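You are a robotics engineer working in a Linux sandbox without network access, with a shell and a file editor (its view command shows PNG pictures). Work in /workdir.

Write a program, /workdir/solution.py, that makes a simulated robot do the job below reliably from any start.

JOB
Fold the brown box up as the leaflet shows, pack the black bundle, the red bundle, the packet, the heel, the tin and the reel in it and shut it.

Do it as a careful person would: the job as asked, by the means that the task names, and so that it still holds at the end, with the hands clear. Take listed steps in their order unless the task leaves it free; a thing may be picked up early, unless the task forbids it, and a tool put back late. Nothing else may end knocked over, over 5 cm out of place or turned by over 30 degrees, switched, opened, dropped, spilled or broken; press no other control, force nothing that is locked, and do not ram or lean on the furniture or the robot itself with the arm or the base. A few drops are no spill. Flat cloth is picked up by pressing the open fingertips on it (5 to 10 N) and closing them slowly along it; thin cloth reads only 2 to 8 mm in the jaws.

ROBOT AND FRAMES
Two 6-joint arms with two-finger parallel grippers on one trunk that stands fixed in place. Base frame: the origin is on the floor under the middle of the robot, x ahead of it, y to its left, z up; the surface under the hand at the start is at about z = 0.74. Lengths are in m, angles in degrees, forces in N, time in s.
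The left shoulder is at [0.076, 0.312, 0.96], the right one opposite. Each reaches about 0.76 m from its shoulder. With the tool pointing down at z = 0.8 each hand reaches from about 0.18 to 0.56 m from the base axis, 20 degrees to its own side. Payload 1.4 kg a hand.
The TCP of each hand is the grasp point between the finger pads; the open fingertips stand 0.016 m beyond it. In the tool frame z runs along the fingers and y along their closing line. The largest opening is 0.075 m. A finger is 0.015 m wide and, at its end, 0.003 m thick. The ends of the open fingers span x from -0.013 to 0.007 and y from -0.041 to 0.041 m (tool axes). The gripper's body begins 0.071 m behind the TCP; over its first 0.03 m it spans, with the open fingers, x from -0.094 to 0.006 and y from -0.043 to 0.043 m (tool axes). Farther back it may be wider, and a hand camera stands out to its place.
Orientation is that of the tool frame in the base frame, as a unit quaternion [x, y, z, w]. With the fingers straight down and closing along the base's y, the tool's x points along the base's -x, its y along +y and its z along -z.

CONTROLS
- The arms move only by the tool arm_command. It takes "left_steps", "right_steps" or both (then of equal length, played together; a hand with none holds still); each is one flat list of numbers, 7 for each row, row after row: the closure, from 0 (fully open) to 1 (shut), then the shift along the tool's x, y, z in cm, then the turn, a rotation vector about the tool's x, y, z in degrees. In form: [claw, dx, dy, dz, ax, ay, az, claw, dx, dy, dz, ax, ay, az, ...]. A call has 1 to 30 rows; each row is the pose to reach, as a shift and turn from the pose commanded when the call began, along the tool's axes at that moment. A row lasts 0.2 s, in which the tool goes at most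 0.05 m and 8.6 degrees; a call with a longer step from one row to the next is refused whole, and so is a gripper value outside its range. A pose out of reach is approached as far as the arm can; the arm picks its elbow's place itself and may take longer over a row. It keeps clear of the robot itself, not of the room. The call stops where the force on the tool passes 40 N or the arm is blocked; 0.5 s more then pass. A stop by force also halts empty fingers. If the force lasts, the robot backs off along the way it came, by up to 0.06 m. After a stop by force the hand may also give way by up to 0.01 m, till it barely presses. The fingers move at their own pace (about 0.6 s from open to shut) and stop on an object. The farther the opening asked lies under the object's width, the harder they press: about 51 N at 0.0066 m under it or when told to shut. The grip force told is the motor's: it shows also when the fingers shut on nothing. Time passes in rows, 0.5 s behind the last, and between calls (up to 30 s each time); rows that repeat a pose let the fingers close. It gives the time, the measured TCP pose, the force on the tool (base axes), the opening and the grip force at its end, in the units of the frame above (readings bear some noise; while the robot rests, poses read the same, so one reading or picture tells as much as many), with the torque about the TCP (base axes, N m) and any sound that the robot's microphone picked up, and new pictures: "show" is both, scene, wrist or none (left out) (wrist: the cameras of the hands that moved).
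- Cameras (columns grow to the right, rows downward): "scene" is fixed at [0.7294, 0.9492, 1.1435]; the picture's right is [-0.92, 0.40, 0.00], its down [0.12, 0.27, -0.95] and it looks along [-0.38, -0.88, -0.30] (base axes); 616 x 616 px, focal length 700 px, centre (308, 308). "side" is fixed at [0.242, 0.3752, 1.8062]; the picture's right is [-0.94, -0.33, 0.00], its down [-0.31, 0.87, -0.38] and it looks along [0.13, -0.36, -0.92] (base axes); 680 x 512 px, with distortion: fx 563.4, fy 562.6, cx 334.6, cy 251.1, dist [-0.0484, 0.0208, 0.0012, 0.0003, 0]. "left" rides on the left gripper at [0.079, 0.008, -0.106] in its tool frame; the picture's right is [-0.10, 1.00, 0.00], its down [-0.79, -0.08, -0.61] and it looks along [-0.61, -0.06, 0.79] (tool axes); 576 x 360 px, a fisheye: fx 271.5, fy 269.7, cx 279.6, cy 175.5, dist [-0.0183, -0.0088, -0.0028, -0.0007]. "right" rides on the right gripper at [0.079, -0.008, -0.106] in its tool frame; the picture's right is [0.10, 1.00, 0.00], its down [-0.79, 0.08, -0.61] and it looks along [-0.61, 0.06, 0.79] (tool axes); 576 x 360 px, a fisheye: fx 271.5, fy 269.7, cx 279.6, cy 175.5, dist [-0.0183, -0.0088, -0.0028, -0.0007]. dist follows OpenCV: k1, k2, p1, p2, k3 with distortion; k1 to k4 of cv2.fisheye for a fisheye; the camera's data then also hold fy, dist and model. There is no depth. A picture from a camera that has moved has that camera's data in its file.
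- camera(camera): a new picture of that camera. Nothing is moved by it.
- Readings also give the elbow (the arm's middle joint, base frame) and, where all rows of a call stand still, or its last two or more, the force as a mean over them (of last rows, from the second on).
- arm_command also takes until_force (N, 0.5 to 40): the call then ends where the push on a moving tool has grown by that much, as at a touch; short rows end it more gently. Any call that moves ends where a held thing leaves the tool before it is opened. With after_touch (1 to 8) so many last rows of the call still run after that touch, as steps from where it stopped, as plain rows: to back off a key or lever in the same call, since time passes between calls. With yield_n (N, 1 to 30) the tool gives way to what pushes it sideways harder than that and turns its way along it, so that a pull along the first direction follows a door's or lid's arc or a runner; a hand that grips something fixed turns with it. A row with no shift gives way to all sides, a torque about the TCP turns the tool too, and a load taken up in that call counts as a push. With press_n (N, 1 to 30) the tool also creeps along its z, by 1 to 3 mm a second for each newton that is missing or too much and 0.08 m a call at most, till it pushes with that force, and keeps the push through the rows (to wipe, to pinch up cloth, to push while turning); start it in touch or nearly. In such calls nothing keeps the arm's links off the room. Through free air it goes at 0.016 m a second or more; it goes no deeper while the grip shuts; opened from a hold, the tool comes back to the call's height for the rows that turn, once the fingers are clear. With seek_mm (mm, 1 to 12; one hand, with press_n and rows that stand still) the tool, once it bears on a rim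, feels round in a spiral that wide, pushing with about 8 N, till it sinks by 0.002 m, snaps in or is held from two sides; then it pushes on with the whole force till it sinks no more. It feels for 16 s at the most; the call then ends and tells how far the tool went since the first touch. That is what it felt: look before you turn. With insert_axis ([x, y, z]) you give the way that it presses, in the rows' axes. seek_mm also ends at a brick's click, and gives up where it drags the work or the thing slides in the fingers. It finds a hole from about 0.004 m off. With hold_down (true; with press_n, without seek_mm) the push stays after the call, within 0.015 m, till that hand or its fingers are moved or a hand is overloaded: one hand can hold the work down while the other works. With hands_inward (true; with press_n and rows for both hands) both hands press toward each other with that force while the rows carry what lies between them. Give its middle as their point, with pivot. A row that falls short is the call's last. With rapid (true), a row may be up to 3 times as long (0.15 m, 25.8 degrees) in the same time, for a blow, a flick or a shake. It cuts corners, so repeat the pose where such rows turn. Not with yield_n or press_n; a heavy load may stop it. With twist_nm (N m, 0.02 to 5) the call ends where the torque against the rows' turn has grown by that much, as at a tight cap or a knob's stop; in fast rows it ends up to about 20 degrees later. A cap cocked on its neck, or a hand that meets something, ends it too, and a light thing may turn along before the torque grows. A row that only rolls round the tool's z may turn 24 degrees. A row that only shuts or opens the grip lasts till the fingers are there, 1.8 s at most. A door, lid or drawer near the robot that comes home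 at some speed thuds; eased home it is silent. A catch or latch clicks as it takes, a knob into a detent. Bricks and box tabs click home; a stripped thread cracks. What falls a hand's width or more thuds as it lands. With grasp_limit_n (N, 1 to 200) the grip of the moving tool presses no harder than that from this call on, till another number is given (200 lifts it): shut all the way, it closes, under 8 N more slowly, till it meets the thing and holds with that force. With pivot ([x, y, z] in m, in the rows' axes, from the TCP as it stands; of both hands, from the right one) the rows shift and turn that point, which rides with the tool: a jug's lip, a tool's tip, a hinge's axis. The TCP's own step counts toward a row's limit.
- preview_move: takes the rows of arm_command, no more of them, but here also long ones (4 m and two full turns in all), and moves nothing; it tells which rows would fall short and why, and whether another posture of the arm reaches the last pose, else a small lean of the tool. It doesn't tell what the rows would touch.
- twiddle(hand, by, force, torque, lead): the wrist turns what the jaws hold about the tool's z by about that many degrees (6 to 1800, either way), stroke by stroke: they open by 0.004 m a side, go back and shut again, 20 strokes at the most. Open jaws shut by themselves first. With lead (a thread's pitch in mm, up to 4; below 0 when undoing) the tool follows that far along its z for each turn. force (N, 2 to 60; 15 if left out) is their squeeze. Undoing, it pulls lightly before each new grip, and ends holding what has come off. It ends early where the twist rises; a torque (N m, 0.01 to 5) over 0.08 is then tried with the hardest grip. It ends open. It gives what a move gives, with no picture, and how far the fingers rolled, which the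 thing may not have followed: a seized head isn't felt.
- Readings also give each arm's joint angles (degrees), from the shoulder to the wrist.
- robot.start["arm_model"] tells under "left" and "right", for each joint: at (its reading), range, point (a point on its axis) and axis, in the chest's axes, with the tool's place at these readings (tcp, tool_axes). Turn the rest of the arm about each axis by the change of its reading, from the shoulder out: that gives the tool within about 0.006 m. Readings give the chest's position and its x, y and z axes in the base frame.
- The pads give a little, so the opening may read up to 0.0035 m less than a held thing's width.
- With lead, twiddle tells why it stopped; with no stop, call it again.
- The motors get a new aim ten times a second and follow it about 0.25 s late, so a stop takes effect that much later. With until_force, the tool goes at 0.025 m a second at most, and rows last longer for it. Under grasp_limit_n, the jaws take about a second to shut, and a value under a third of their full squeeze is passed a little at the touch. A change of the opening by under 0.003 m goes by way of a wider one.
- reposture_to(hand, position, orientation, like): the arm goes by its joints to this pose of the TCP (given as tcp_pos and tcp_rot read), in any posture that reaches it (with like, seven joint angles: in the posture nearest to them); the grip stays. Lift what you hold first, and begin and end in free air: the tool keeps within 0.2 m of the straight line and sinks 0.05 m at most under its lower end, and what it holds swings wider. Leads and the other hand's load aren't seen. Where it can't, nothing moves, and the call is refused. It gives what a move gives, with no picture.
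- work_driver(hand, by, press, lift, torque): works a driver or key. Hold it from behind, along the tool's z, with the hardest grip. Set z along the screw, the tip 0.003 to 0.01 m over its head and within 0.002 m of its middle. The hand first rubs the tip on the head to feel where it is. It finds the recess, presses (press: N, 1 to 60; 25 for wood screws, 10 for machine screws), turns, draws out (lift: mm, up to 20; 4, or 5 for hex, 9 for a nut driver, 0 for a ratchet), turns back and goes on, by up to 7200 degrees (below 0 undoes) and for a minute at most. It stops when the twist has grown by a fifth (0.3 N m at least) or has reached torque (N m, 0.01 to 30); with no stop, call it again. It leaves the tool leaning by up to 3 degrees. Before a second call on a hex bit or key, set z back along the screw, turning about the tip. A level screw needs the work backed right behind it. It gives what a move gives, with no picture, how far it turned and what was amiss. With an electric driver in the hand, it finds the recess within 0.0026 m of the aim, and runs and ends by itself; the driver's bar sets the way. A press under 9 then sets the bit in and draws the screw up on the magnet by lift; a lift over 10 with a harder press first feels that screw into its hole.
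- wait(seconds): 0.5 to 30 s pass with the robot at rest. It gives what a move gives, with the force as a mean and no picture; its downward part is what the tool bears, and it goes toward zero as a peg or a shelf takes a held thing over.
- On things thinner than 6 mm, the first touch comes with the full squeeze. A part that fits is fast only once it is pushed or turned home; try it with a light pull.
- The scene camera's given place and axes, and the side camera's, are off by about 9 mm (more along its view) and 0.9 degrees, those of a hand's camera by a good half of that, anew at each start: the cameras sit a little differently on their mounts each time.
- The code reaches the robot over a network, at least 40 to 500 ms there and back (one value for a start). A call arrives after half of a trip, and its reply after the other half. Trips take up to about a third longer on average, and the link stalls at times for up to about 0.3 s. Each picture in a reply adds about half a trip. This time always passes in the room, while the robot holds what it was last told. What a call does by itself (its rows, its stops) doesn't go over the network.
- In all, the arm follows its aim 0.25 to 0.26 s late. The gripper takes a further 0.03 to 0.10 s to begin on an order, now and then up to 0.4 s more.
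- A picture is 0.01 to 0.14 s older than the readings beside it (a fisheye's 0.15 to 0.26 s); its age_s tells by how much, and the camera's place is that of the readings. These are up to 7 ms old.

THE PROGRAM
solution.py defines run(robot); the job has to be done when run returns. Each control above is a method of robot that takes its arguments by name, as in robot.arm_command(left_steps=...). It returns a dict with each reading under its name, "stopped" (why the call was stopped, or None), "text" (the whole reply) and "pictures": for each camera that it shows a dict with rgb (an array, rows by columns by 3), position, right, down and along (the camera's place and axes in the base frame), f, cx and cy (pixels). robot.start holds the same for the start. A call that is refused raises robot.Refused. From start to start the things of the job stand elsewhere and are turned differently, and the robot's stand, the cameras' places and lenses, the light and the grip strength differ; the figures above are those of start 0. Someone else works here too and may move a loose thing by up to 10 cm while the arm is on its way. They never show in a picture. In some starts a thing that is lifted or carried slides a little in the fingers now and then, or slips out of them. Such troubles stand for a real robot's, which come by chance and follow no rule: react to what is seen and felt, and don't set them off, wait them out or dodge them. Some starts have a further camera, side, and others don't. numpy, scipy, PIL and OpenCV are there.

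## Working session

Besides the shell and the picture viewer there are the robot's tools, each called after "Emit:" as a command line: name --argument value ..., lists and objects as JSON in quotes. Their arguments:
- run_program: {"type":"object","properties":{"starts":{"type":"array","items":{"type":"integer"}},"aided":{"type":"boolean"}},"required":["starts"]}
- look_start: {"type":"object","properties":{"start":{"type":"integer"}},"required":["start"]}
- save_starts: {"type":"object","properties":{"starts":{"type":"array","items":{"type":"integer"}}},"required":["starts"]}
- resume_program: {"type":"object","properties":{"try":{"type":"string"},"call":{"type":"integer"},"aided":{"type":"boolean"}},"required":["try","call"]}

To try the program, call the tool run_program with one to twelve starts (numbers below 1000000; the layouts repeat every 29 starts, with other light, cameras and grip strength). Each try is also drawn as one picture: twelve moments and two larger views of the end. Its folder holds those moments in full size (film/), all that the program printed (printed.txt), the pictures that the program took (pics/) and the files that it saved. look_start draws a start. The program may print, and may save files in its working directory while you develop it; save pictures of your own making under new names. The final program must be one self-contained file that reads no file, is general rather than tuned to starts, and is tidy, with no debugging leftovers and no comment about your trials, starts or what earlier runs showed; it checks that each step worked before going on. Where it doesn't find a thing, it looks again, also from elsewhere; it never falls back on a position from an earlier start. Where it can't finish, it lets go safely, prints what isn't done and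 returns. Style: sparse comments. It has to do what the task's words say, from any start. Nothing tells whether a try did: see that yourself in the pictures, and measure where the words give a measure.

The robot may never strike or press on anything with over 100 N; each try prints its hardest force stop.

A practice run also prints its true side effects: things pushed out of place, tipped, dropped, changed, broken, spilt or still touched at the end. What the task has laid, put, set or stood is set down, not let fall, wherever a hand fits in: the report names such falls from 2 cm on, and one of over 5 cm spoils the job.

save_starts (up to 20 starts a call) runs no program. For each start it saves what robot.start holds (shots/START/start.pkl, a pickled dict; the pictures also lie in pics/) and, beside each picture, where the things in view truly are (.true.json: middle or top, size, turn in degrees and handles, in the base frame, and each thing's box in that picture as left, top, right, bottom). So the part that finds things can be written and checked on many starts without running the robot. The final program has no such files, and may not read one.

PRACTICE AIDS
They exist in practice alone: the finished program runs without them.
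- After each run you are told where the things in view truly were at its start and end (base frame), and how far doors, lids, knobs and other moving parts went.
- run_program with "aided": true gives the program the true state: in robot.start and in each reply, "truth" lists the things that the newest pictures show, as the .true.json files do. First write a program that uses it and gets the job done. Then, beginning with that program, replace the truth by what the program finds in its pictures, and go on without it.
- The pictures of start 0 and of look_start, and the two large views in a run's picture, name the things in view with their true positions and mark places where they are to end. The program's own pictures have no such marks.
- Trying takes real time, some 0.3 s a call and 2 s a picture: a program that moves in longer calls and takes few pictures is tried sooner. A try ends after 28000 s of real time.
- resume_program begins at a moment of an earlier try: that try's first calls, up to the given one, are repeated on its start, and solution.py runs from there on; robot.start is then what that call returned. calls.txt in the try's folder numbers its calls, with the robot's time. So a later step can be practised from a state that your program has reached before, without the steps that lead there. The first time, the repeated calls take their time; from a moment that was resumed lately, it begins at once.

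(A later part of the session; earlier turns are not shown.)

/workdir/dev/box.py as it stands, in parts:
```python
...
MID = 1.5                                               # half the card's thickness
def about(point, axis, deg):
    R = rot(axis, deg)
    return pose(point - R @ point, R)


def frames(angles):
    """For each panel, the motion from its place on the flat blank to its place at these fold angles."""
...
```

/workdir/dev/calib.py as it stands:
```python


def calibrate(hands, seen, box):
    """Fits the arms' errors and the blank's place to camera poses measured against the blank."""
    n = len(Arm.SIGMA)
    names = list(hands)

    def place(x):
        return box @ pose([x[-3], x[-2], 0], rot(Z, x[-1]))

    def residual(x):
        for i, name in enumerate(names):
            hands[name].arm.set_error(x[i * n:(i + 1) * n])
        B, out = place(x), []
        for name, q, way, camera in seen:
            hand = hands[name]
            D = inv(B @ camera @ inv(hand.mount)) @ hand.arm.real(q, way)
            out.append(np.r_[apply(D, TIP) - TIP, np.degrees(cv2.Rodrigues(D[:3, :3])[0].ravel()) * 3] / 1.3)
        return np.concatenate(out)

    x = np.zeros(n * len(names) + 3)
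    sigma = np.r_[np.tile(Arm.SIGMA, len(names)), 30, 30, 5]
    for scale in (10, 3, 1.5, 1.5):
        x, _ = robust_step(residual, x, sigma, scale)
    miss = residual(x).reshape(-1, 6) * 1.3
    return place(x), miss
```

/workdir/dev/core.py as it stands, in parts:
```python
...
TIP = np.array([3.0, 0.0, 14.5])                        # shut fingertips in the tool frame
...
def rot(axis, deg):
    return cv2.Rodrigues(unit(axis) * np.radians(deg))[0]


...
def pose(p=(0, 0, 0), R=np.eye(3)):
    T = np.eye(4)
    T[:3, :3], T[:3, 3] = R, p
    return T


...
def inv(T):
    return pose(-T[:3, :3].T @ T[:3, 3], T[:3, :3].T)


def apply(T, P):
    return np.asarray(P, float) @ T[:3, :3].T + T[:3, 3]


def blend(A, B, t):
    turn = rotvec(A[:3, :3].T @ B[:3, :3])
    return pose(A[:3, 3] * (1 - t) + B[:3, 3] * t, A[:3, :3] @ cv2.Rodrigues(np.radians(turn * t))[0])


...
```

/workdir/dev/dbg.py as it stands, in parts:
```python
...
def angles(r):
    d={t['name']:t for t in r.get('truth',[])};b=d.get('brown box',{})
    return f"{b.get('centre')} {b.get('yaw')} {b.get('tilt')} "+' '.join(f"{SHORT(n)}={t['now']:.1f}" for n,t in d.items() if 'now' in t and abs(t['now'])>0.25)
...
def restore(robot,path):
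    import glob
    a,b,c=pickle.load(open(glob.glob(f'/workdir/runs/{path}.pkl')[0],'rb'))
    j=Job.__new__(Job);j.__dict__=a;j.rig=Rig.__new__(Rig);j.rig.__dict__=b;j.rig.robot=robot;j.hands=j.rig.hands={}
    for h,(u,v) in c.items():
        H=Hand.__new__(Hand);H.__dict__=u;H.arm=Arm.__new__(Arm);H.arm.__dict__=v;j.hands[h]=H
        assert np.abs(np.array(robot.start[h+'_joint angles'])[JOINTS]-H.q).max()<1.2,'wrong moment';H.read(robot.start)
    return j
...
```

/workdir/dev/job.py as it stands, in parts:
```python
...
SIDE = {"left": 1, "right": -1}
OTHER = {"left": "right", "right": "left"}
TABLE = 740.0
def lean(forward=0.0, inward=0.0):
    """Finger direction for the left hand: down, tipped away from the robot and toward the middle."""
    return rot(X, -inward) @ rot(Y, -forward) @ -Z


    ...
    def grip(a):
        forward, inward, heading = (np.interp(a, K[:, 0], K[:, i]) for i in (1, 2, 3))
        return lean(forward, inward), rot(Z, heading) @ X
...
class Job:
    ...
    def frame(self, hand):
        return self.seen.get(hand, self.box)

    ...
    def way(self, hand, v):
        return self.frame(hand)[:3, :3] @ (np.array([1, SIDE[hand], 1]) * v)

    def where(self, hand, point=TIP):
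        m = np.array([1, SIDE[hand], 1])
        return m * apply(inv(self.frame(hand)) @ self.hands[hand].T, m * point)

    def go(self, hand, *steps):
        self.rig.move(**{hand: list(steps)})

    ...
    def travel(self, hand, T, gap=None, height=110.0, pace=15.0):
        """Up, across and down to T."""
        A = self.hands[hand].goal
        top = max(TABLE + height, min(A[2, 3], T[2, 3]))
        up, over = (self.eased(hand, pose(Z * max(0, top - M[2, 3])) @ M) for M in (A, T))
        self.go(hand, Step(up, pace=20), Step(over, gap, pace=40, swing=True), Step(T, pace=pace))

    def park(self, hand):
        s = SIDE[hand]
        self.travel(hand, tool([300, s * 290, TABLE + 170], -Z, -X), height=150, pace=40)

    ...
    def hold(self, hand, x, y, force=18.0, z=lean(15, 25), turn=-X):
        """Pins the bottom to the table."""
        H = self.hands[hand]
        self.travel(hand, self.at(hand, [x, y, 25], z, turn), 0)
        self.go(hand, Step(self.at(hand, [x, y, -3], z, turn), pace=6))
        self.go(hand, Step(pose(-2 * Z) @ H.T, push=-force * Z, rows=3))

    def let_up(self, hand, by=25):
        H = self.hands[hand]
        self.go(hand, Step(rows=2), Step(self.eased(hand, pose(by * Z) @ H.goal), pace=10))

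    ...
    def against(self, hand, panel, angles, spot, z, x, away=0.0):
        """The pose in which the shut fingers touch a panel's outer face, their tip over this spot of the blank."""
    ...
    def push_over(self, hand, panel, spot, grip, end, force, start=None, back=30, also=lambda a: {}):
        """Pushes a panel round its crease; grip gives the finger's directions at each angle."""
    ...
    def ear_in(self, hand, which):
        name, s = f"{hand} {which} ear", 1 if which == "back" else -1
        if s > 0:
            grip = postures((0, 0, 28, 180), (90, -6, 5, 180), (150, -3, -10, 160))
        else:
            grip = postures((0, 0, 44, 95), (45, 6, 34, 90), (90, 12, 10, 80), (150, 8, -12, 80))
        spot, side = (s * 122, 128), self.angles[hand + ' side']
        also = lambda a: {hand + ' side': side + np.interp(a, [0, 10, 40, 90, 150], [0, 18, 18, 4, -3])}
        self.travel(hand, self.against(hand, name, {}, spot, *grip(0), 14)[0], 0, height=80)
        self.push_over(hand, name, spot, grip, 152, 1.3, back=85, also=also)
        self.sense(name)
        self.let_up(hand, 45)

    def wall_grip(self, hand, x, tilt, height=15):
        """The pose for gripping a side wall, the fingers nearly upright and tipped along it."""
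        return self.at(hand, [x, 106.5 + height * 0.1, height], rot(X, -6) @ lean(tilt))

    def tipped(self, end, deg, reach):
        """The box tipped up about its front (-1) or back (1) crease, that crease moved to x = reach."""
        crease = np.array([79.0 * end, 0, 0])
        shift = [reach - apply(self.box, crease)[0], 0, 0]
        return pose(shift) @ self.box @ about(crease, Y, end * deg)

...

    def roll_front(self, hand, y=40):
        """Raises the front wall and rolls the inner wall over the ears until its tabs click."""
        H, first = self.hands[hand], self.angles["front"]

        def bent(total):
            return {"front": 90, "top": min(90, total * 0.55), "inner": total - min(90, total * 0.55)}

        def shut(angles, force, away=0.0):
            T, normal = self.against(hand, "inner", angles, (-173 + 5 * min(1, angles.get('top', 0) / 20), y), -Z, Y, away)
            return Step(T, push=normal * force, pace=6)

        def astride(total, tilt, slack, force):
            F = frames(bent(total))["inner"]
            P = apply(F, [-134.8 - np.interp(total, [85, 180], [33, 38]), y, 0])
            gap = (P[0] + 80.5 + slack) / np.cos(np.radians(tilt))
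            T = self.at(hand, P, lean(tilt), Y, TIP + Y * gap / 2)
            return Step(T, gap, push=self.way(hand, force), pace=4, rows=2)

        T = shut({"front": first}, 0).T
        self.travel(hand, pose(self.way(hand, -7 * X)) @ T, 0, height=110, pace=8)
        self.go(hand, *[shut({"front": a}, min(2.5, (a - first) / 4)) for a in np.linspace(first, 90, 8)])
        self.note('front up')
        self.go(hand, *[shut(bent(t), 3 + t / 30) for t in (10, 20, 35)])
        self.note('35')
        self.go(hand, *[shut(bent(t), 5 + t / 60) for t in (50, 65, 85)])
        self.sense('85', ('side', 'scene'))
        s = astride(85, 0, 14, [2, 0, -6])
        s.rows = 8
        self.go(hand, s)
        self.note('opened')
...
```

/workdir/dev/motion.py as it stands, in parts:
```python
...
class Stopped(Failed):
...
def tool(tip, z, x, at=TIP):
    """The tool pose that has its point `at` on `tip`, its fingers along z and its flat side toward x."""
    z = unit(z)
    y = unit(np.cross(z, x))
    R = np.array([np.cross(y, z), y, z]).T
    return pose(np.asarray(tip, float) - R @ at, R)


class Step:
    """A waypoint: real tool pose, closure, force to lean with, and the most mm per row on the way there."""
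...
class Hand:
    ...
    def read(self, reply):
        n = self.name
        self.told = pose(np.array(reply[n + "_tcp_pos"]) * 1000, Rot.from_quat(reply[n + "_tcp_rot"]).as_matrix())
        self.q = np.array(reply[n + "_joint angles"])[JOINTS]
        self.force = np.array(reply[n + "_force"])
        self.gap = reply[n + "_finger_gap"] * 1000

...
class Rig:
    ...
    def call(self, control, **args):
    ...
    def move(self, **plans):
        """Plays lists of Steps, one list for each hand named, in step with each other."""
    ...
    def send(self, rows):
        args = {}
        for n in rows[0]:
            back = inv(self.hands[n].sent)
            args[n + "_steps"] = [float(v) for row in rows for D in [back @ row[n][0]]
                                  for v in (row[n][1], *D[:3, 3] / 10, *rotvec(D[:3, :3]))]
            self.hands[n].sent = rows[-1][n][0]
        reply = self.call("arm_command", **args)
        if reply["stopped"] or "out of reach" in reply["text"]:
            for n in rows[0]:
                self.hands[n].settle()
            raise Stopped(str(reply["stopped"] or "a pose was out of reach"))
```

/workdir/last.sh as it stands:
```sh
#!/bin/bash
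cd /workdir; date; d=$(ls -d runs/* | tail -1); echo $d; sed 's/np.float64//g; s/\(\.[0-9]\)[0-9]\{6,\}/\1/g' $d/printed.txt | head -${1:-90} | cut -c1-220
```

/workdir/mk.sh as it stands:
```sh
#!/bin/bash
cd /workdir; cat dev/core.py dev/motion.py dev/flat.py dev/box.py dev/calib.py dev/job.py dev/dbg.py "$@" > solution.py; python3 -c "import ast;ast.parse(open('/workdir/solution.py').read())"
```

Emit:
resume_program --try "runs/030_start10" --call 59 --aided true

```text
start 10: the program ran to its end; ended at 110 s after 21 calls; force stops 0; side effects: none; picture: runs/034_start10/film.png
truly, at the start (base frame, m): brown box middle [0.392, 0.04, 0.741], turned -90.0 degrees; black bundle middle [0.257, 0.29, 0.75], turned 21.0 degrees; brown box inside top [0.393, 0.04, 0.743], turned -90.0 degrees; red bundle middle [0.434, -0.251, 0.75], turned -116.0 degrees; packet middle [0.478, 0.25, 0.751], turned 163.0 degrees; heel middle [0.68, -0.226, 0.751], turned 73.0 degrees; tin middle [0.585, -0.205, 0.75], turned -2.0 degrees; reel middle [0.565, 0.24, 0.755], turned 147.0 degrees; yellow duster middle [0.373, -0.577, 0.74]; pink sock middle [0.64, -0.682, 0.743]; brown box left front ear middle [0.287, 0.172, 0.741], turned to -0.0 degrees (shut 90.0, open 0.0); brown box left side middle [0.392, 0.171, 0.741], turned to 0.0 degrees (shut 90.0, open 0.0)
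truly, at the end (base frame, m): brown box middle [0.376, -0.006, 0.741], turned -89.0 degrees; black bundle middle [0.257, 0.29, 0.75], turned 21.0 degrees; brown box inside top [0.377, -0.006, 0.743], turned -89.0 degrees; red bundle middle [0.434, -0.251, 0.75], turned -116.0 degrees; packet middle [0.478, 0.25, 0.751], turned 163.0 degrees; heel middle [0.68, -0.226, 0.751], turned 73.0 degrees; tin middle [0.585, -0.205, 0.75], turned -2.0 degrees; reel middle [0.565, 0.24, 0.755], turned 147.0 degrees; brown box left side middle [0.375, 0.107, 0.765], turned to 76.0 degrees (shut 90.0, open 0.0); brown box front wall middle [0.272, -0.007, 0.742], turned to 0.0 degrees (shut 90.0, open 0.0); brown box back wall middle [0.479, -0.005, 0.742], turned to 0.0 degrees (shut 90.0, open 0.0); brown box left front ear middle [0.27, 0.106, 0.765], turned to -1.0 degrees (shut 90.0, open 0.0); brown box wall top middle [0.244, -0.007, 0.742], turned to -0.0 degrees (shut 90.0, open 0.0); brown box left back ear middle [0.478, 0.108, 0.765], turned to -1.0 degrees (shut 90.0, open 0.0); brown box right side middle [0.377, -0.12, 0.765], turned to 72.2 degrees (shut 90.0, open 0.0); brown box inner wall middle [0.217, -0.007, 0.742], turned to -0.0 degrees (shut 90.0, open 0.0)
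truly, parts that move: brown box left front ear turns from 90 (shut) to 0 (open) degrees: -0 at the start, -1 to -0 on the way, -1 at the end; brown box left side turns from 90 (shut) to 0 (open) degrees: 0 at the start, 0 to 76 on the way, 76 at the end; brown box front wall turns from 90 (shut) to 0 (open) degrees: 0 at the start, 0 to 0 on the way, 0 at the end; brown box back wall turns from 90 (shut) to 0 (open) degrees: 0 at the start, 0 to 0 on the way, 0 at the end; brown box wall top turns from 90 (shut) to 0 (open) degrees: -0 at the start, -0 to -0 on the way, -0 at the end; brown box left back ear turns from 90 (shut) to 0 (open) degrees: -1 at the start, -1 to -1 on the way, -1 at the end; brown box right side turns from 90 (shut) to 0 (open) degrees: 72.2 at the start, 72.2 to 72.2 on the way, 72.2 at the end; brown box inner wall turns from 90 (shut) to 0 (open) degrees: -0 at the start, -0 to -0 on the way, -0 at the end
#60  [0.376, -0.006, 0.741] -89.0 0 Lside=76.0 Lfear=-1.0 Lbear=-1.0 Rside=72.2
90 175 790 49.0 left hand would fall short: row 1 (row 1: the arm would meet the robot's body; short by 0.017 m and 8.0 degrees; no clear posture reaches the last pose from here; it does with the tool turned by [-21.0, 21.0, 1.0] degrees about the base axes)
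90 175 850 36.0 every row is in reach
90 185 790 49.0 left hand would fall short: row 1 (row 1: the arm would meet the robot's body; short by 0.007 m and 4.0 degrees; no clear posture reaches the last pose from here; it does with the tool turned by [0.0, 15.0, 0.0] degrees about the base axes)
90 185 850 36.0 every row is in reach
90 195 790 48.0 every row is in reach
90 195 850 36.0 every row is in reach
90 205 790 48.0 every row is in reach
90 205 850 35.0 every row is in reach
90 215 790 47.0 every row is in reach
90 215 850 35.0 every row is in reach
180 175 790 51.0 every row is in reach
180 175 850 38.0 every row is in reach
180 185 790 51.0 every row is in reach
180 185 850 37.0 every row is in reach
180 195 790 50.0 every row is in reach
180 195 850 37.0 every row is in reach
180 205 790 49.0 every row is in reach
180 205 850 37.0 every row is in reach
180 215 790 49.0 every row is in reach
180 215 850 36.0 every row is in reach
```

```bash
cd /workdir && python3 - <<'EOF'
import re
s=open('dev/job.py').read()
a=s.index("    def wall_grip(");b=s.index("    def roll_front(")
s=s[:a]+'''    def grip_on(self, hand, panel, spot, into, flat, **angles):
        """The pose for gripping a panel at a spot of the blank, the fingers pointing along `into` on it."""
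        m = np.array([1, SIDE[hand], 1])
        F = frames({**self.angles, **angles})[panel]
        return self.frame(hand) @ F @ tool(m * [*spot, MID], m * [*into, 0], m * [*flat, 0])

    def wall_pose(self, hand, x, tilt, angle):
        name = hand + " side"
        return self.grip_on(hand, name, (x, 121), (np.tan(np.radians(tilt)), -1), (-1, 0), **{name: angle})

    def take_wall(self, hand, x, tilt):
        H, angle = self.hands[hand], self.angles[hand + " side"]
        T = self.wall_pose(hand, x, tilt, angle)
        self.travel(hand, pose(self.wall_pose(hand, x, 0, angle)[:3, 2] * -50) @ T, 30, height=90)
        self.go(hand, Step(T, pace=8), Step(T, 0, rows=4))
        print(' wall grip', H.gap, self.where(hand), apply(inv(self.box) @ T, TIP))
        self.go(hand, Step(self.wall_pose(hand, x, tilt, 86), pace=6))
        self.note('gripped')
        return inv(self.box) @ H.goal

    def tip_box(self, hand, grip, end, most, reach, home):
        """Starts the front or back crease: tips the box up by a side wall while the flap stays on the table."""
        crease = np.array([79.0 * end, 0, 0])

        def at(a, flat):
            out = pose([reach - 79 * end, home[1, 3], TABLE])
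            M = blend(flat, out, np.clip((a - 10) / 22, 0, 1))
            return pose(6 * Z * min(1, a / 10)) @ M @ about(crease, Y, end * a) @ grip

        turns = np.linspace(0, most, 12)
        self.go(hand, *[Step(at(a, self.box), pace=12) for a in turns[1:]])
        self.sense('tipped', ('side', 'scene'))
        self.go(hand, *[Step(at(a, home), pace=14) for a in turns[-2:0:-1]], Step(pose(5 * Z) @ at(0, home), pace=6),
                Step(at(0, home), pace=6))
        self.note('down')

    def pin_wall(self, hand, force=15):
        """Stands the gripped wall upright and presses it on the table."""
        H = self.hands[hand]
        hinge = np.array([0, SIDE[hand] * 106.5, MID])
        turn = self.box @ about(hinge, X, SIDE[hand] * 4) @ inv(self.box)
        self.go(hand, Step(turn @ H.goal, pace=5), Step(None, push=-force * Z, rows=3))

'''+s[b:]
s=s.replace("self.push_over(hand, name, spot, grip, 152, 1.3, back=85, also=also)","self.push_over(hand, name, spot, grip, 144, 1.3, back=45, also=also)")
open('dev/job.py','w').write(s)
s=open('dev/motion.py').read()
s=s.replace('''raise Stopped(str(reply["stopped"] or "a pose was out of reach"))''','''raise Stopped(str(reply["stopped"] or reply["text"][:300]))''')
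open('dev/motion.py','w').write(s)
EOF
cat > dev/e1.py <<'EOF'
def run(robot):
    j=restore(robot,'030*/b');j.rig.reply=robot.start;j.sense('',('side',))
    j.hold('left',112,30,15,lean(15,22))
    for w in ('front','back'): j.ear_in('right',w)
    j.let_up('left',60);j.park('left');j.hold('right',112,30,15,lean(15,22));j.sense('',('side',))
    for w in ('front','back'): j.ear_in('left',w)
    j.let_up('right',60);j.park('left');j.sense('',('side','scene'));j.save('c')
    g=j.take_wall('right',-26,-19);j.tip_box('right',g,-1,84,400,pose([385,0,740]));j.sense('');j.pin_wall('right');j.sense('',('side','scene'));j.save('d')
    j.roll_front('left');j.park('left');j.sense('',('side','scene'));j.save('e')
EOF
./mk.sh dev/e1.py
```

```text
(no output)
```

Emit:
resume_program --try "runs/030_start10" --call 59 --aided true

```text
start 10: the program crashed; ended at 240 s after 49 calls; force stops 0; side effects: fb box right side is still touched; picture: runs/035_start10/film.png
truly, at the start (base frame, m): brown box middle [0.392, 0.04, 0.741], turned -90.0 degrees; black bundle middle [0.257, 0.29, 0.75], turned 21.0 degrees; brown box inside top [0.393, 0.04, 0.743], turned -90.0 degrees; red bundle middle [0.434, -0.251, 0.75], turned -116.0 degrees; packet middle [0.478, 0.25, 0.751], turned 163.0 degrees; heel middle [0.68, -0.226, 0.751], turned 73.0 degrees; tin middle [0.585, -0.205, 0.75], turned -2.0 degrees; reel middle [0.565, 0.24, 0.755], turned 147.0 degrees; yellow duster middle [0.373, -0.577, 0.74]; pink sock middle [0.64, -0.682, 0.743]; brown box left front ear middle [0.287, 0.172, 0.741], turned to -0.0 degrees (shut 90.0, open 0.0); brown box left side middle [0.392, 0.171, 0.741], turned to 0.0 degrees (shut 90.0, open 0.0)
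truly, at the end (base frame, m): brown box middle [0.384, -0.003, 0.741], turned -91.0 degrees; black bundle middle [0.257, 0.29, 0.75], turned 21.0 degrees; brown box inside top [0.385, -0.003, 0.743], turned -91.0 degrees; red bundle middle [0.434, -0.251, 0.75], turned -116.0 degrees; packet middle [0.478, 0.25, 0.751], turned 163.0 degrees; heel middle [0.68, -0.226, 0.751], turned 73.0 degrees; tin middle [0.585, -0.205, 0.75], turned -2.0 degrees; reel middle [0.565, 0.24, 0.755], turned 147.0 degrees; brown box right side middle [0.382, -0.11, 0.766], turned to 89.4 degrees (shut 90.0, open 0.0); brown box inner wall middle [0.236, -0.001, 0.783], turned to 1.3 degrees (shut 90.0, open 0.0); brown box right front ear middle [0.304, -0.079, 0.766], turned to 84.2 degrees (shut 90.0, open 0.0); brown box wall top middle [0.259, -0.001, 0.768], turned to 1.3 degrees (shut 90.0, open 0.0); brown box front wall middle [0.283, -0.001, 0.754], turned to 30.4 degrees (shut 90.0, open 0.0); brown box right back ear middle [0.46, -0.083, 0.766], turned to 85.8 degrees (shut 90.0, open 0.0); brown box left front ear middle [0.301, 0.087, 0.774], turned to 73.6 degrees (shut 90.0, open 0.0); brown box back wall middle [0.488, -0.004, 0.741], turned to 0.1 degrees (shut 90.0, open 0.0)
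truly, parts that move: brown box left front ear turns from 90 (shut) to 0 (open) degrees: -0 at the start, -1 to 140.2 on the way, 73.6 at the end; brown box left side turns from 90 (shut) to 0 (open) degrees: 0 at the start, 0 to 76 on the way, 73 at the end; brown box front wall turns from 90 (shut) to 0 (open) degrees: 0 at the start, 0 to 75.8 on the way, 30.4 at the end; brown box back wall turns from 90 (shut) to 0 (open) degrees: 0 at the start, -1.4 to 2.9 on the way, 0.1 at the end; brown box wall top turns from 90 (shut) to 0 (open) degrees: -0 at the start, -0 to 4 on the way, 1.3 at the end; brown box left back ear turns from 90 (shut) to 0 (open) degrees: -1 at the start, -1.4 to 0.7 on the way, -1.4 at the end; brown box right side turns from 90 (shut) to 0 (open) degrees: 72.2 at the start, 62.4 to 89.4 on the way, 89.4 at the end; brown box inner wall turns from 90 (shut) to 0 (open) degrees: -0 at the start, -0 to 3.4 on the way, 1.3 at the end
6858832325922), 1.3) [31.1 91.5 19.5] [ 3.1 -2.1 -0.2]
#91 pressed [0.376, -0.007, 0.742] -89.0 0 Lside=73.0 Rbear=85.7 Lbear=-1.4 Lfear=74.3 Rside=63.4
#92 left back ear [0.376, -0.007, 0.742] -89.0 0 Rbear=85.7 Lbear=-1.4 Lside=73.0 Rside=63.4
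#97  [0.376, -0.007, 0.742] -89.0 0 Rbear=85.7 Rside=63.4 Lbear=-1.4 Rfear=76.5 Lside=73.0
== saved c at call 97
 wall grip 2.2 [-25.2 115.4  16.3] [ -26.  -113.    14.5]
#100 gripped [0.379, -0.009, 0.741] -91.0 0 Rside=84.8 Rfear=76.4 Rbear=85.9 Lfear=74.2
#103 tipped [0.403, -0.005, 0.826] -88.0 82 Rside=87.8 Rfear=88.3 Rbear=85.8 fwall=75.8 walltop=3.6 innerwall=2.9 bwall=-1.4 Lbear=-1.4
#104 down [0.383, -0.003, 0.742] -91.0 0 Rside=84.6 Rfear=76.9 Rbear=85.8 fwall=31.8 walltop=1.3 innerwall=1.4 Lfear=73.6
#104  [0.383, -0.003, 0.742] -91.0 0 Rside=84.6 Rfear=76.9 Rbear=85.8 fwall=31.8 walltop=1.3 innerwall=1.4 Lfear=73.6
#107  [0.384, -0.003, 0.741] -91.0 0 Rside=89.2 Rfear=83.8 Rbear=85.8 fwall=30.4 walltop=1.3 innerwall=1.3 Lfear=73.6
== saved d at call 107
Traceback (most recent call last):
  File "solution.py", line 878, in run
    j.roll_front('left');j.park('left');j.sense('',('side','scene'));j.save('e')
    ~~~~~~~~~~~~^^^^^^^^
  File "solution.py", line 786, in roll_front
    self.travel(hand, pose(self.way(hand, -7 * X)) @ T, 0, height=110, pace=8)
    ~~~~~~~~~~~^^^^^^^^^^^^^^^^^^^^^^^^^^^^^^^^^^^^^^^^^^^^^^^^^^^^^^^^^^^^^^^
  File "solution.py", line 606, in travel
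    self.go(hand, Step(up, pace=20), Step(over, gap, pace=40, swing=True), Step(T, pace=pace))
    ~~~~~~~^^^^^^^^^^^^^^^^^^^^^^^^^^^^^^^^^^^^^^^^^^^^^^^^^^^^^^^^^^^^^^^^^^^^^^^^^^^^^^^^^^^
  File "solution.py", line 582, in go
    self.rig.move(**{hand: list(steps)})
    ~~~~~~~~~~~~~^^^^^^^^^^^^^^^^^^^^^^^
  File "solution.py", line 378, in move
    self.send(rows[i:i + 30])
    ~~~~~~~~~^^^^^^^^^^^^^^^^
  File "solution.py", line 391, in send
    raise Stopped(str(reply["stopped"] or reply["text"][:300]))
<run_path>.Stopped: time_s: 240.0
left_tcp_pos: [0.197, 0.0207, 0.8035]
left_tcp_rot: [0.724, 0.69, -0.011, 0.018]
left_force: [0.0, 0.4, 0.6]
left_ft_torque: [0.05, 0.01, -0.02]
left_finger_gap: 0.0
left_grasp_force: 46.3
left_joint angles: [67.1, 26.6, 0.0, 113.9, 37.1, 89.5, -25.7]
left_elbow: [0.1123, 0.1747, 1.196
```

```bash
cd /workdir
python3 - <<'EOF'
s=open('dev/job.py').read()
s=s.replace('''        self.travel(hand, self.against(hand, name, {}, spot, *grip(0), 14)[0], 0, height=80)
''','''        T = self.against(hand, name, {}, spot, *grip(0), 16)[0]
        self.travel(hand, pose(self.way(hand, rot(X, side) @ Y * 40)) @ T, 0, height=80)
        self.go(hand, Step(T, pace=10))
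''')
a=s.index("    def tip_box(");b=s.index("    def pin_wall(")
s=s[:a]+'''    def tipped(self, flat, deg):
        """The box tipped up about its back crease, or for angles below zero about its front crease."""
        return flat @ about(np.array([79.0 * np.sign(deg), 0, 0]), Y, deg)

    def start_front(self, hand, grip, home, most=85):
        """Starts the front crease: tips the box up by a side wall while the front wall stays on the table."""
        out = pose([479, home[1, 3], TABLE])

        def at(a, flat):
            return pose(4 * Z * min(1, a / 10)) @ self.tipped(blend(flat, out, np.clip((a - 10) / 22, 0, 1)), -a) @ grip

        turns = np.linspace(0, most, 12)
        self.go(hand, *[Step(at(a, self.box), pace=12) for a in turns[1:]])
        self.note('tipped')
        self.go(hand, *[Step(at(a, home), pace=14) for a in turns[-2:0:-1]], Step(pose(5 * Z) @ home @ grip, pace=6),
                Step(home @ grip, pace=6))
        self.sense('down')

    def raise_front(self, hand, grip, y=40):
        """Tips the box back for a finger to get behind the front wall, then lowers it past that finger."""
        other, flat, first = OTHER[hand], self.box, self.angles["front"]

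        def at(back, front, away=0.0, force=0.0):
            self.box = self.tipped(flat, back)
            T, normal = self.against(hand, "inner", {"front": front}, (-166, y), lean(back + 5), Y, away)
            return Step(T, push=normal * force, pace=8), Step(self.box @ grip, pace=8)

        finger, wall = at(20, first, 14)
        self.go(other, wall)
        self.note('back')
        self.travel(hand, finger.T, 0, height=170, pace=10)
        self.rig.call('camera', camera='scene');self.rig.call('camera', camera=hand)
        path = [at(20 * (1 - t), first + (72 - first) * t, 0, 2.5 * min(1, 3 * t)) for t in np.linspace(0, 1, 7)]
        self.rig.move(**{hand: [p[0] for p in path], other: [p[1] for p in path]})
        self.sense('front raised', ('scene',))

'''+s[b:]
a=s.index("        T = shut({\"front\": first}, 0).T");b=s.index("        self.note('front up')")
s=s[:a]+'''        self.go(hand, *[shut({"front": a}, 2.5) for a in np.linspace(first, 90, 4)[1:]])
'''+s[b:]
s=s.replace("(-173 + 5 * min(1, angles.get('top', 0) / 20), y)","(-167, y)")
open('dev/job.py','w').write(s)
s=open('dev/motion.py').read()
s=s.replace('''reply["text"][:300]''','''[l for l in reply["text"].split("\\n") if "out of reach" in l]''')
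open('dev/motion.py','w').write(s)
EOF
cat > dev/e1.py <<'EOF'
def run(robot):
    j=restore(robot,'030*/b');j.rig.reply=robot.start;j.sense('',('side',))
    j.hold('left',112,30,15,lean(15,22))
    for w in ('front','back'): j.ear_in('right',w)
    j.let_up('left',60);j.park('left');j.hold('right',112,30,15,lean(15,22));j.sense('',('side',))
    for w in ('front','back'): j.ear_in('left',w)
    j.let_up('right',60);j.park('left');j.sense('',('side','scene'));j.save('c')
    g=j.grip=j.take_wall('right',-26,-19);j.start_front('right',g,pose([355,0,740]));j.save('d')
    j.raise_front('left',g);j.pin_wall('right');j.sense('pinned',('side',))
    j.roll_front('left');j.park('left');j.sense('',('side','scene'));j.save('e')
EOF
./mk.sh dev/e1.py
```

```text
(no output)
```

Emit:
resume_program --try "runs/030_start10" --call 59 --aided true

```text
start 10: the program crashed; ended at 236 s after 47 calls; force stops 0; side effects: fb box right side is still touched; picture: runs/036_start10/film.png
truly, at the start (base frame, m): brown box middle [0.392, 0.04, 0.741], turned -90.0 degrees; black bundle middle [0.257, 0.29, 0.75], turned 21.0 degrees; brown box inside top [0.393, 0.04, 0.743], turned -90.0 degrees; red bundle middle [0.434, -0.251, 0.75], turned -116.0 degrees; packet middle [0.478, 0.25, 0.751], turned 163.0 degrees; heel middle [0.68, -0.226, 0.751], turned 73.0 degrees; tin middle [0.585, -0.205, 0.75], turned -2.0 degrees; reel middle [0.565, 0.24, 0.755], turned 147.0 degrees; yellow duster middle [0.373, -0.577, 0.74]; pink sock middle [0.64, -0.682, 0.743]; brown box left front ear middle [0.287, 0.172, 0.741], turned to -0.0 degrees (shut 90.0, open 0.0); brown box left side middle [0.392, 0.171, 0.741], turned to 0.0 degrees (shut 90.0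, open 0.0)
truly, at the end (base frame, m): brown box middle [0.351, -0.003, 0.743], turned -90.0 degrees; black bundle middle [0.257, 0.29, 0.75], turned 21.0 degrees; brown box inside top [0.353, -0.003, 0.744], turned -90.0 degrees; red bundle middle [0.434, -0.251, 0.75], turned -116.0 degrees; packet middle [0.478, 0.25, 0.751], turned 163.0 degrees; heel middle [0.68, -0.226, 0.751], turned 73.0 degrees; tin middle [0.585, -0.205, 0.75], turned -2.0 degrees; reel middle [0.565, 0.24, 0.755], turned 147.0 degrees; brown box right side middle [0.351, -0.112, 0.767], turned to 85.0 degrees (shut 90.0, open 0.0); brown box right front ear middle [0.27, -0.083, 0.771], turned to 78.7 degrees (shut 90.0, open 0.0); brown box right back ear middle [0.428, -0.085, 0.768], turned to 87.3 degrees (shut 90.0, open 0.0); brown box front wall middle [0.252, -0.003, 0.758], turned to 34.5 degrees (shut 90.0, open 0.0); brown box wall top middle [0.229, -0.003, 0.774], turned to 1.3 degrees (shut 90.0, open 0.0); brown box back wall middle [0.455, -0.004, 0.741], turned to 0.8 degrees (shut 90.0, open 0.0); brown box inner wall middle [0.208, -0.002, 0.791], turned to 1.4 degrees (shut 90.0, open 0.0); brown box left front ear middle [0.268, 0.086, 0.776], turned to 73.2 degrees (shut 90.0, open 0.0)
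truly, parts that move: brown box left front ear turns from 90 (shut) to 0 (open) degrees: -0 at the start, -1 to 139.8 on the way, 73.2 at the end; brown box left side turns from 90 (shut) to 0 (open) degrees: 0 at the start, 0 to 76.4 on the way, 71.6 at the end; brown box front wall turns from 90 (shut) to 0 (open) degrees: 0 at the start, 0 to 79.3 on the way, 34.5 at the end; brown box back wall turns from 90 (shut) to 0 (open) degrees: 0 at the start, -1.6 to 0.8 on the way, 0.8 at the end; brown box wall top turns from 90 (shut) to 0 (open) degrees: -0 at the start, -0 to 2.6 on the way, 1.3 at the end; brown box left back ear turns from 90 (shut) to 0 (open) degrees: -1 at the start, -1 to 153 on the way, 80 at the end; brown box right side turns from 90 (shut) to 0 (open) degrees: 72.2 at the start, 62 to 88 on the way, 85 at the end; brown box inner wall turns from 90 (shut) to 0 (open) degrees: -0 at the start, -0 to 1.6 on the way, 1.4 at the end
#69 right front ear [0.376, -0.006, 0.741] -89.0 0 Rfear=88.3 Lbear=-1.0 Rside=62.9
 press (np.float64(-9.801506066573209), 1.3) [37.  97.1 32.2] [ 2.9  2.2 -1.2]
#75 pressed [0.376, -0.006, 0.741] -89.0 0 Rbear=162.0 Rside=63.0 Lbear=-1.0 Rfear=77.6 Lside=75.9
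#76 right back ear [0.376, -0.006, 0.741] -89.0 0 Rbear=106.0 Lbear=-1.0 Rside=63.0 Lside=75.9
#83  [0.376, -0.006, 0.741] -89.0 0 Rbear=87.3 Rside=62.8 Lbear=-1.0 Lside=75.9
 press (np.float64(1.2365599008660624), 1.3) [-46.4  81.8  24.9] [-1.4 -1.6 -0.7]
#88 pressed [0.375, -0.006, 0.741] -89.0 0 Lfear=139.8 Rbear=87.3 Lside=70.1
#89 left front ear [0.375, -0.006, 0.741] -89.0 0 Lfear=89.2 Rbear=87.3 Lside=70.1
 press (np.float64(-12.024901391258313), 1.3) [33.3 88.1 18.5] [ 3.1 -1.7 -0.6]
#95 pressed [0.375, -0.006, 0.741] -89.0 0 Lbear=153.0 Lside=73.2 Rbear=87.2 Lfear=74.0 Rside=62.8
#96 left back ear [0.375, -0.006, 0.741] -89.0 0 Lbear=80.0 Rbear=87.2 Lside=71.6 Rside=62.8
#101  [0.375, -0.006, 0.742] -89.0 0 Rbear=87.2 Rside=62.8 Lbear=80.0 Rfear=77.5 Lside=71.6
== saved c at call 101
 wall grip 1.9 [-23.7 115.7  16.6] [ -26.  -113.1   14.4]
#104 gripped [0.376, -0.007, 0.742] -90.0 0 Rside=84.9 Rfear=77.5 Rbear=87.3 bwall=0.4 Lfear=73.9
#105 tipped [0.403, -0.004, 0.823] -88.0 83 Rside=88.0 Rfear=88.6 Rbear=87.3 fwall=79.3 walltop=1.8 innerwall=1.4 bwall=-1.6 Lfear=85.4
#106 down [0.351, -0.003, 0.743] -90.0 1 Rside=85.0 Rfear=78.7 Rbear=87.3 fwall=34.5 walltop=1.3 bwall=0.8 innerwall=1.4 Lfear=73.2
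== saved d at call 106
Traceback (most recent call last):
  File "solution.py", line 898, in run
    j.raise_front('left',g);j.pin_wall('right');j.sense('pinned',('side',))
    ~~~~~~~~~~~~~^^^^^^^^^^
  File "solution.py", line 774, in raise_front
    self.go(other, wall)
    ~~~~~~~^^^^^^^^^^^^^
  File "solution.py", line 582, in go
    self.rig.move(**{hand: list(steps)})
    ~~~~~~~~~~~~~^^^^^^^^^^^^^^^^^^^^^^^
  File "solution.py", line 366, in move
    tracks[n] += self.hands[n].rows(plan[i])
                 ~~~~~~~~~~~~~~~~~~^^^^^^^^^
  File "solution.py", line 324, in rows
    raise Failed(f"the {self.name} arm cannot reach {B[:3, 3].round()} {q.round()} {room}")
<run_path>.Failed: the right arm cannot reach [ 348. -111.  800.] [22. 66. 60. 88. 71. 19.] -0.25894985191058595
```

```bash
cd /workdir && ./last.sh
```

```text
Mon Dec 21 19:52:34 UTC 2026
runs/036_start10
#60  [0.376, -0.006, 0.741] -89.0 0 Lside=76.0 Lfear=-1.0 Lbear=-1.0 Rside=72.2
 press ((-2.9), 1.3) [-41.6  87.8  33.3] [-1.3 -0.4  1.1]
#68 pressed [0.376, -0.006, 0.741] -89.0 0 Rfear=145.9 Rside=62.8 Lbear=-1.0
#69 right front ear [0.376, -0.006, 0.741] -89.0 0 Rfear=88.3 Lbear=-1.0 Rside=62.9
 press ((-9.8), 1.3) [37.  97.1 32.2] [ 2.9  2.2 -1.2]
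#75 pressed [0.376, -0.006, 0.741] -89.0 0 Rbear=162.0 Rside=63.0 Lbear=-1.0 Rfear=77.6 Lside=75.9
#76 right back ear [0.376, -0.006, 0.741] -89.0 0 Rbear=106.0 Lbear=-1.0 Rside=63.0 Lside=75.9
#83  [0.376, -0.006, 0.741] -89.0 0 Rbear=87.3 Rside=62.8 Lbear=-1.0 Lside=75.9
 press ((1.2), 1.3) [-46.4  81.8  24.9] [-1.4 -1.6 -0.7]
#88 pressed [0.375, -0.006, 0.741] -89.0 0 Lfear=139.8 Rbear=87.3 Lside=70.1
#89 left front ear [0.375, -0.006, 0.741] -89.0 0 Lfear=89.2 Rbear=87.3 Lside=70.1
 press ((-12.0), 1.3) [33.3 88.1 18.5] [ 3.1 -1.7 -0.6]
#95 pressed [0.375, -0.006, 0.741] -89.0 0 Lbear=153.0 Lside=73.2 Rbear=87.2 Lfear=74.0 Rside=62.8
#96 left back ear [0.375, -0.006, 0.741] -89.0 0 Lbear=80.0 Rbear=87.2 Lside=71.6 Rside=62.8
#101  [0.375, -0.006, 0.742] -89.0 0 Rbear=87.2 Rside=62.8 Lbear=80.0 Rfear=77.5 Lside=71.6
== saved c at call 101
 wall grip 1.9 [-23.7 115.7  16.6] [ -26.  -113.1   14.4]
#104 gripped [0.376, -0.007, 0.742] -90.0 0 Rside=84.9 Rfear=77.5 Rbear=87.3 bwall=0.4 Lfear=73.9
#105 tipped [0.403, -0.004, 0.823] -88.0 83 Rside=88.0 Rfear=88.6 Rbear=87.3 fwall=79.3 walltop=1.8 innerwall=1.4 bwall=-1.6 Lfear=85.4
#106 down [0.351, -0.003, 0.743] -90.0 1 Rside=85.0 Rfear=78.7 Rbear=87.3 fwall=34.5 walltop=1.3 bwall=0.8 innerwall=1.4 Lfear=73.2
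== saved d at call 106
Traceback (most recent call last):
  File "solution.py", line 898, in run
    j.raise_front('left',g);j.pin_wall('right');j.sense('pinned',('side',))
    ~~~~~~~~~~~~~^^^^^^^^^^
  File "solution.py", line 774, in raise_front
    self.go(other, wall)
    ~~~~~~~^^^^^^^^^^^^^
  File "solution.py", line 582, in go
    self.rig.move(**{hand: list(steps)})
    ~~~~~~~~~~~~~^^^^^^^^^^^^^^^^^^^^^^^
  File "solution.py", line 366, in move
    tracks[n] += self.hands[n].rows(plan[i])
                 ~~~~~~~~~~~~~~~~~~^^^^^^^^^
  File "solution.py", line 324, in rows
    raise Failed(f"the {self.name} arm cannot reach {B[:3, 3].round()} {q.round()} {room}")
<run_path>.Failed: the right arm cannot reach [ 348. -111.  800.] [22. 66. 60. 88. 71. 19.] -0.2
```

```bash
cd /workdir && cat > dev/e1.py <<'EOF'
def run(robot):
    j=restore(robot,'036*/c');j.rig.reply=robot.start;j.sense('',('side',))
    g=j.grip=j.take_wall('right',8,-10);j.start_front('right',g,pose([355,0,740]));j.save('d')
    j.raise_front('left',g);j.pin_wall('right');j.sense('pinned',('side',))
    j.roll_front('left');j.park('left');j.sense('',('side','scene'));j.save('e')
EOF
./mk.sh dev/e1.py; cat > last.sh <<'EOF'
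#!/bin/bash
cd /workdir; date; d=$(ls -d runs/* | tail -1); echo $d; sed 's/np.float64//g; s/\(\.[0-9]\)[0-9]\{6,\}/\1/g' $d/printed.txt | grep -v '^ *[~^]*$' | head -${1:-90} | cut -c1-220
EOF
```

```text
(no output)
```

Emit:
resume_program --try "runs/036_start10" --call 101 --aided true

```text
start 10: the program crashed; ended at 235 s after 6 calls; force stops 0; side effects: fb box right side is still touched; picture: runs/037_start10/film.png
truly, at the start (base frame, m): brown box middle [0.392, 0.04, 0.741], turned -90.0 degrees; black bundle middle [0.257, 0.29, 0.75], turned 21.0 degrees; brown box inside top [0.393, 0.04, 0.743], turned -90.0 degrees; red bundle middle [0.434, -0.251, 0.75], turned -116.0 degrees; packet middle [0.478, 0.25, 0.751], turned 163.0 degrees; heel middle [0.68, -0.226, 0.751], turned 73.0 degrees; tin middle [0.585, -0.205, 0.75], turned -2.0 degrees; reel middle [0.565, 0.24, 0.755], turned 147.0 degrees; yellow duster middle [0.373, -0.577, 0.74]; pink sock middle [0.64, -0.682, 0.743]; brown box left front ear middle [0.287, 0.172, 0.741], turned to -0.0 degrees (shut 90.0, open 0.0); brown box left side middle [0.392, 0.171, 0.741], turned to 0.0 degrees (shut 90.0, open 0.0)
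truly, at the end (base frame, m): brown box middle [0.357, -0.004, 0.742], turned -90.0 degrees; black bundle middle [0.257, 0.29, 0.75], turned 21.0 degrees; brown box inside top [0.359, -0.004, 0.743], turned -90.0 degrees; red bundle middle [0.434, -0.251, 0.75], turned -116.0 degrees; packet middle [0.478, 0.25, 0.751], turned 163.0 degrees; heel middle [0.68, -0.226, 0.751], turned 73.0 degrees; tin middle [0.585, -0.205, 0.75], turned -2.0 degrees; reel middle [0.565, 0.24, 0.755], turned 147.0 degrees; brown box right side middle [0.356, -0.112, 0.766], turned to 84.9 degrees (shut 90.0, open 0.0); brown box right back ear middle [0.433, -0.085, 0.768], turned to 87.3 degrees (shut 90.0, open 0.0); brown box right front ear middle [0.275, -0.083, 0.769], turned to 77.9 degrees (shut 90.0, open 0.0); brown box back wall middle [0.461, -0.004, 0.741], turned to 0.1 degrees (shut 90.0, open 0.0); brown box front wall middle [0.257, -0.003, 0.755], turned to 33.1 degrees (shut 90.0, open 0.0); brown box wall top middle [0.234, -0.003, 0.771], turned to 1.3 degrees (shut 90.0, open 0.0); brown box inner wall middle [0.212, -0.003, 0.787], turned to 1.4 degrees (shut 90.0, open 0.0); brown box right lid wing middle [0.562, -0.126, 0.742], turned to 0.1 degrees (shut 90.0, open 0.0)
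truly, parts that move: brown box left front ear turns from 90 (shut) to 0 (open) degrees: -0 at the start, -1 to 141.9 on the way, 74.5 at the end; brown box left side turns from 90 (shut) to 0 (open) degrees: 0 at the start, 0 to 76.5 on the way, 71.4 at the end; brown box front wall turns from 90 (shut) to 0 (open) degrees: 0 at the start, 0 to 76.5 on the way, 33.1 at the end; brown box back wall turns from 90 (shut) to 0 (open) degrees: 0 at the start, -1.4 to 0.5 on the way, 0.1 at the end; brown box wall top turns from 90 (shut) to 0 (open) degrees: -0 at the start, -0 to 4 on the way, 1.3 at the end; brown box left back ear turns from 90 (shut) to 0 (open) degrees: -1 at the start, -1 to 153 on the way, 78.7 at the end; brown box right side turns from 90 (shut) to 0 (open) degrees: 72.2 at the start, 61.6 to 89.3 on the way, 84.9 at the end; brown box inner wall turns from 90 (shut) to 0 (open) degrees: -0 at the start, -0 to 3.4 on the way, 1.4 at the end
#102  [0.375, -0.006, 0.742] -89.0 0 Rbear=87.3 Rside=63.2 Lbear=78.7 Rfear=77.5 Lside=71.4
 wall grip 2.1 [  4.8 115.6  16. ] [   8.  -113.    14.4]
#105 gripped [0.378, -0.007, 0.742] -90.0 0 Rside=84.7 Rbear=87.3 Rfear=77.5
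#106 tipped [0.4, -0.006, 0.826] -87.0 83 Rside=89.3 Rbear=87.3 Rfear=88.7 fwall=76.5 bwall=-1.4 walltop=3.8 innerwall=3.2
#107 down [0.357, -0.004, 0.742] -90.0 0 Rside=84.9 Rbear=87.3 Rfear=77.9 fwall=33.1 walltop=1.3 innerwall=1.4
== saved d at call 107
Traceback (most recent call last):
  File "solution.py", line 893, in run
    j.raise_front('left',g);j.pin_wall('right');j.sense('pinned',('side',))
    ~~~~~~~~~~~~~^^^^^^^^^^
  File "solution.py", line 774, in raise_front
    self.go(other, wall)
    ~~~~~~~^^^^^^^^^^^^^
  File "solution.py", line 582, in go
    self.rig.move(**{hand: list(steps)})
    ~~~~~~~~~~~~~^^^^^^^^^^^^^^^^^^^^^^^
  File "solution.py", line 366, in move
    tracks[n] += self.hands[n].rows(plan[i])
                 ~~~~~~~~~~~~~~~~~~^^^^^^^^^
  File "solution.py", line 324, in rows
    raise Failed(f"the {self.name} arm cannot reach {B[:3, 3].round()} {q.round()} {room}")
<run_path>.Failed: the right arm cannot reach [ 385. -112.  790.] [20. 72. 47. 92. 74. 19.] -3.7424335586759696
```

```bash
cd /workdir && sed -i "s/take_wall('right',8,-10)/take_wall('right',20,0)/" dev/e1.py && sed -i 's/out = pose(\[479, /out = pose([495, /' dev/job.py && ./mk.sh dev/e1.py
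```

```text
(no output)
```

Emit:
resume_program --try "runs/036_start10" --call 101 --aided true

```text
start 10: the program crashed; ended at 223 s after 4 calls; force stops 0; side effects: fb box right side is still touched; picture: runs/038_start10/film.png
truly, at the start (base frame, m): brown box middle [0.392, 0.04, 0.741], turned -90.0 degrees; black bundle middle [0.257, 0.29, 0.75], turned 21.0 degrees; brown box inside top [0.393, 0.04, 0.743], turned -90.0 degrees; red bundle middle [0.434, -0.251, 0.75], turned -116.0 degrees; packet middle [0.478, 0.25, 0.751], turned 163.0 degrees; heel middle [0.68, -0.226, 0.751], turned 73.0 degrees; tin middle [0.585, -0.205, 0.75], turned -2.0 degrees; reel middle [0.565, 0.24, 0.755], turned 147.0 degrees; yellow duster middle [0.373, -0.577, 0.74]; pink sock middle [0.64, -0.682, 0.743]; brown box left front ear middle [0.287, 0.172, 0.741], turned to -0.0 degrees (shut 90.0, open 0.0); brown box left side middle [0.392, 0.171, 0.741], turned to 0.0 degrees (shut 90.0, open 0.0)
truly, at the end (base frame, m): brown box middle [0.377, -0.007, 0.742], turned -90.0 degrees; black bundle middle [0.257, 0.29, 0.75], turned 21.0 degrees; brown box inside top [0.379, -0.007, 0.743], turned -90.0 degrees; red bundle middle [0.434, -0.251, 0.75], turned -116.0 degrees; packet middle [0.478, 0.25, 0.751], turned 163.0 degrees; heel middle [0.68, -0.226, 0.751], turned 73.0 degrees; tin middle [0.585, -0.205, 0.75], turned -2.0 degrees; reel middle [0.565, 0.24, 0.755], turned 147.0 degrees; brown box right side middle [0.377, -0.116, 0.766], turned to 84.9 degrees (shut 90.0, open 0.0); brown box right back ear middle [0.454, -0.089, 0.768], turned to 87.3 degrees (shut 90.0, open 0.0); brown box right front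 ear middle [0.295, -0.086, 0.769], turned to 77.5 degrees (shut 90.0, open 0.0); brown box back wall middle [0.481, -0.008, 0.741], turned to 0.2 degrees (shut 90.0, open 0.0); brown box front wall middle [0.274, -0.006, 0.742], turned to 0.1 degrees (shut 90.0, open 0.0); brown box right lid wing middle [0.582, -0.129, 0.742], turned to 0.1 degrees (shut 90.0, open 0.0); brown box wall top middle [0.246, -0.006, 0.742], turned to 0.0 degrees (shut 90.0, open 0.0); brown box left back ear middle [0.459, 0.081, 0.773], turned to 78.7 degrees (shut 90.0, open 0.0)
truly, parts that move: brown box left front ear turns from 90 (shut) to 0 (open) degrees: -0 at the start, -0 to -0 on the way, -0 at the end; brown box left side turns from 90 (shut) to 0 (open) degrees: 0 at the start, 0 to 71.4 on the way, 71.4 at the end; brown box right back ear turns from 90 (shut) to 0 (open) degrees: 87.3 at the start, 87.3 to 87.3 on the way, 87.3 at the end; brown box back wall turns from 90 (shut) to 0 (open) degrees: 0 at the start, 0 to 0.4 on the way, 0.2 at the end; brown box right side turns from 90 (shut) to 0 (open) degrees: 63.2 at the start, 62.1 to 84.9 on the way, 84.9 at the end; brown box lid turns from 90 (shut) to 0 (open) degrees: 0 at the start, 0 to 0 on the way, 0 at the end; brown box left back ear turns from 90 (shut) to 0 (open) degrees: 78.7 at the start, 78.7 to 78.7 on the way, 78.7 at the end; brown box right lid wing turns from 90 (shut) to 0 (open) degrees: 0.1 at the start, 0.1 to 0.1 on the way, 0.1 at the end
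#102  [0.375, -0.006, 0.742] -89.0 0 Rbear=87.3 Rside=63.2 Lbear=78.7 Rfear=77.5 Lside=71.4
 wall grip 2.1 [ 18.1 116.3  15.7] [  20.  -113.    14.4]
#105 gripped [0.377, -0.007, 0.742] -90.0 0 Rside=84.8 Rbear=87.3 Rfear=77.5 Lbear=78.7
Traceback (most recent call last):
  File "solution.py", line 892, in run
    g=j.grip=j.take_wall('right',20,0);j.start_front('right',g,pose([355,0,740]));j.save('d')
                                       ~~~~~~~~~~~~~^^^^^^^^^^^^^^^^^^^^^^^^^^^^^
  File "solution.py", line 758, in start_front
    self.go(hand, *[Step(at(a, self.box), pace=12) for a in turns[1:]])
    ~~~~~~~^^^^^^^^^^^^^^^^^^^^^^^^^^^^^^^^^^^^^^^^^^^^^^^^^^^^^^^^^^^^
  File "solution.py", line 582, in go
    self.rig.move(**{hand: list(steps)})
    ~~~~~~~~~~~~~^^^^^^^^^^^^^^^^^^^^^^^
  File "solution.py", line 366, in move
    tracks[n] += self.hands[n].rows(plan[i])
                 ~~~~~~~~~~~~~~~~~~^^^^^^^^^
  File "solution.py", line 324, in rows
    raise Failed(f"the {self.name} arm cannot reach {B[:3, 3].round()} {q.round()} {room}")
<run_path>.Failed: the right arm cannot reach [ 395. -109.  848.] [ 45.  37. 157. -97. 131.   7.] -9.1263963022747
```

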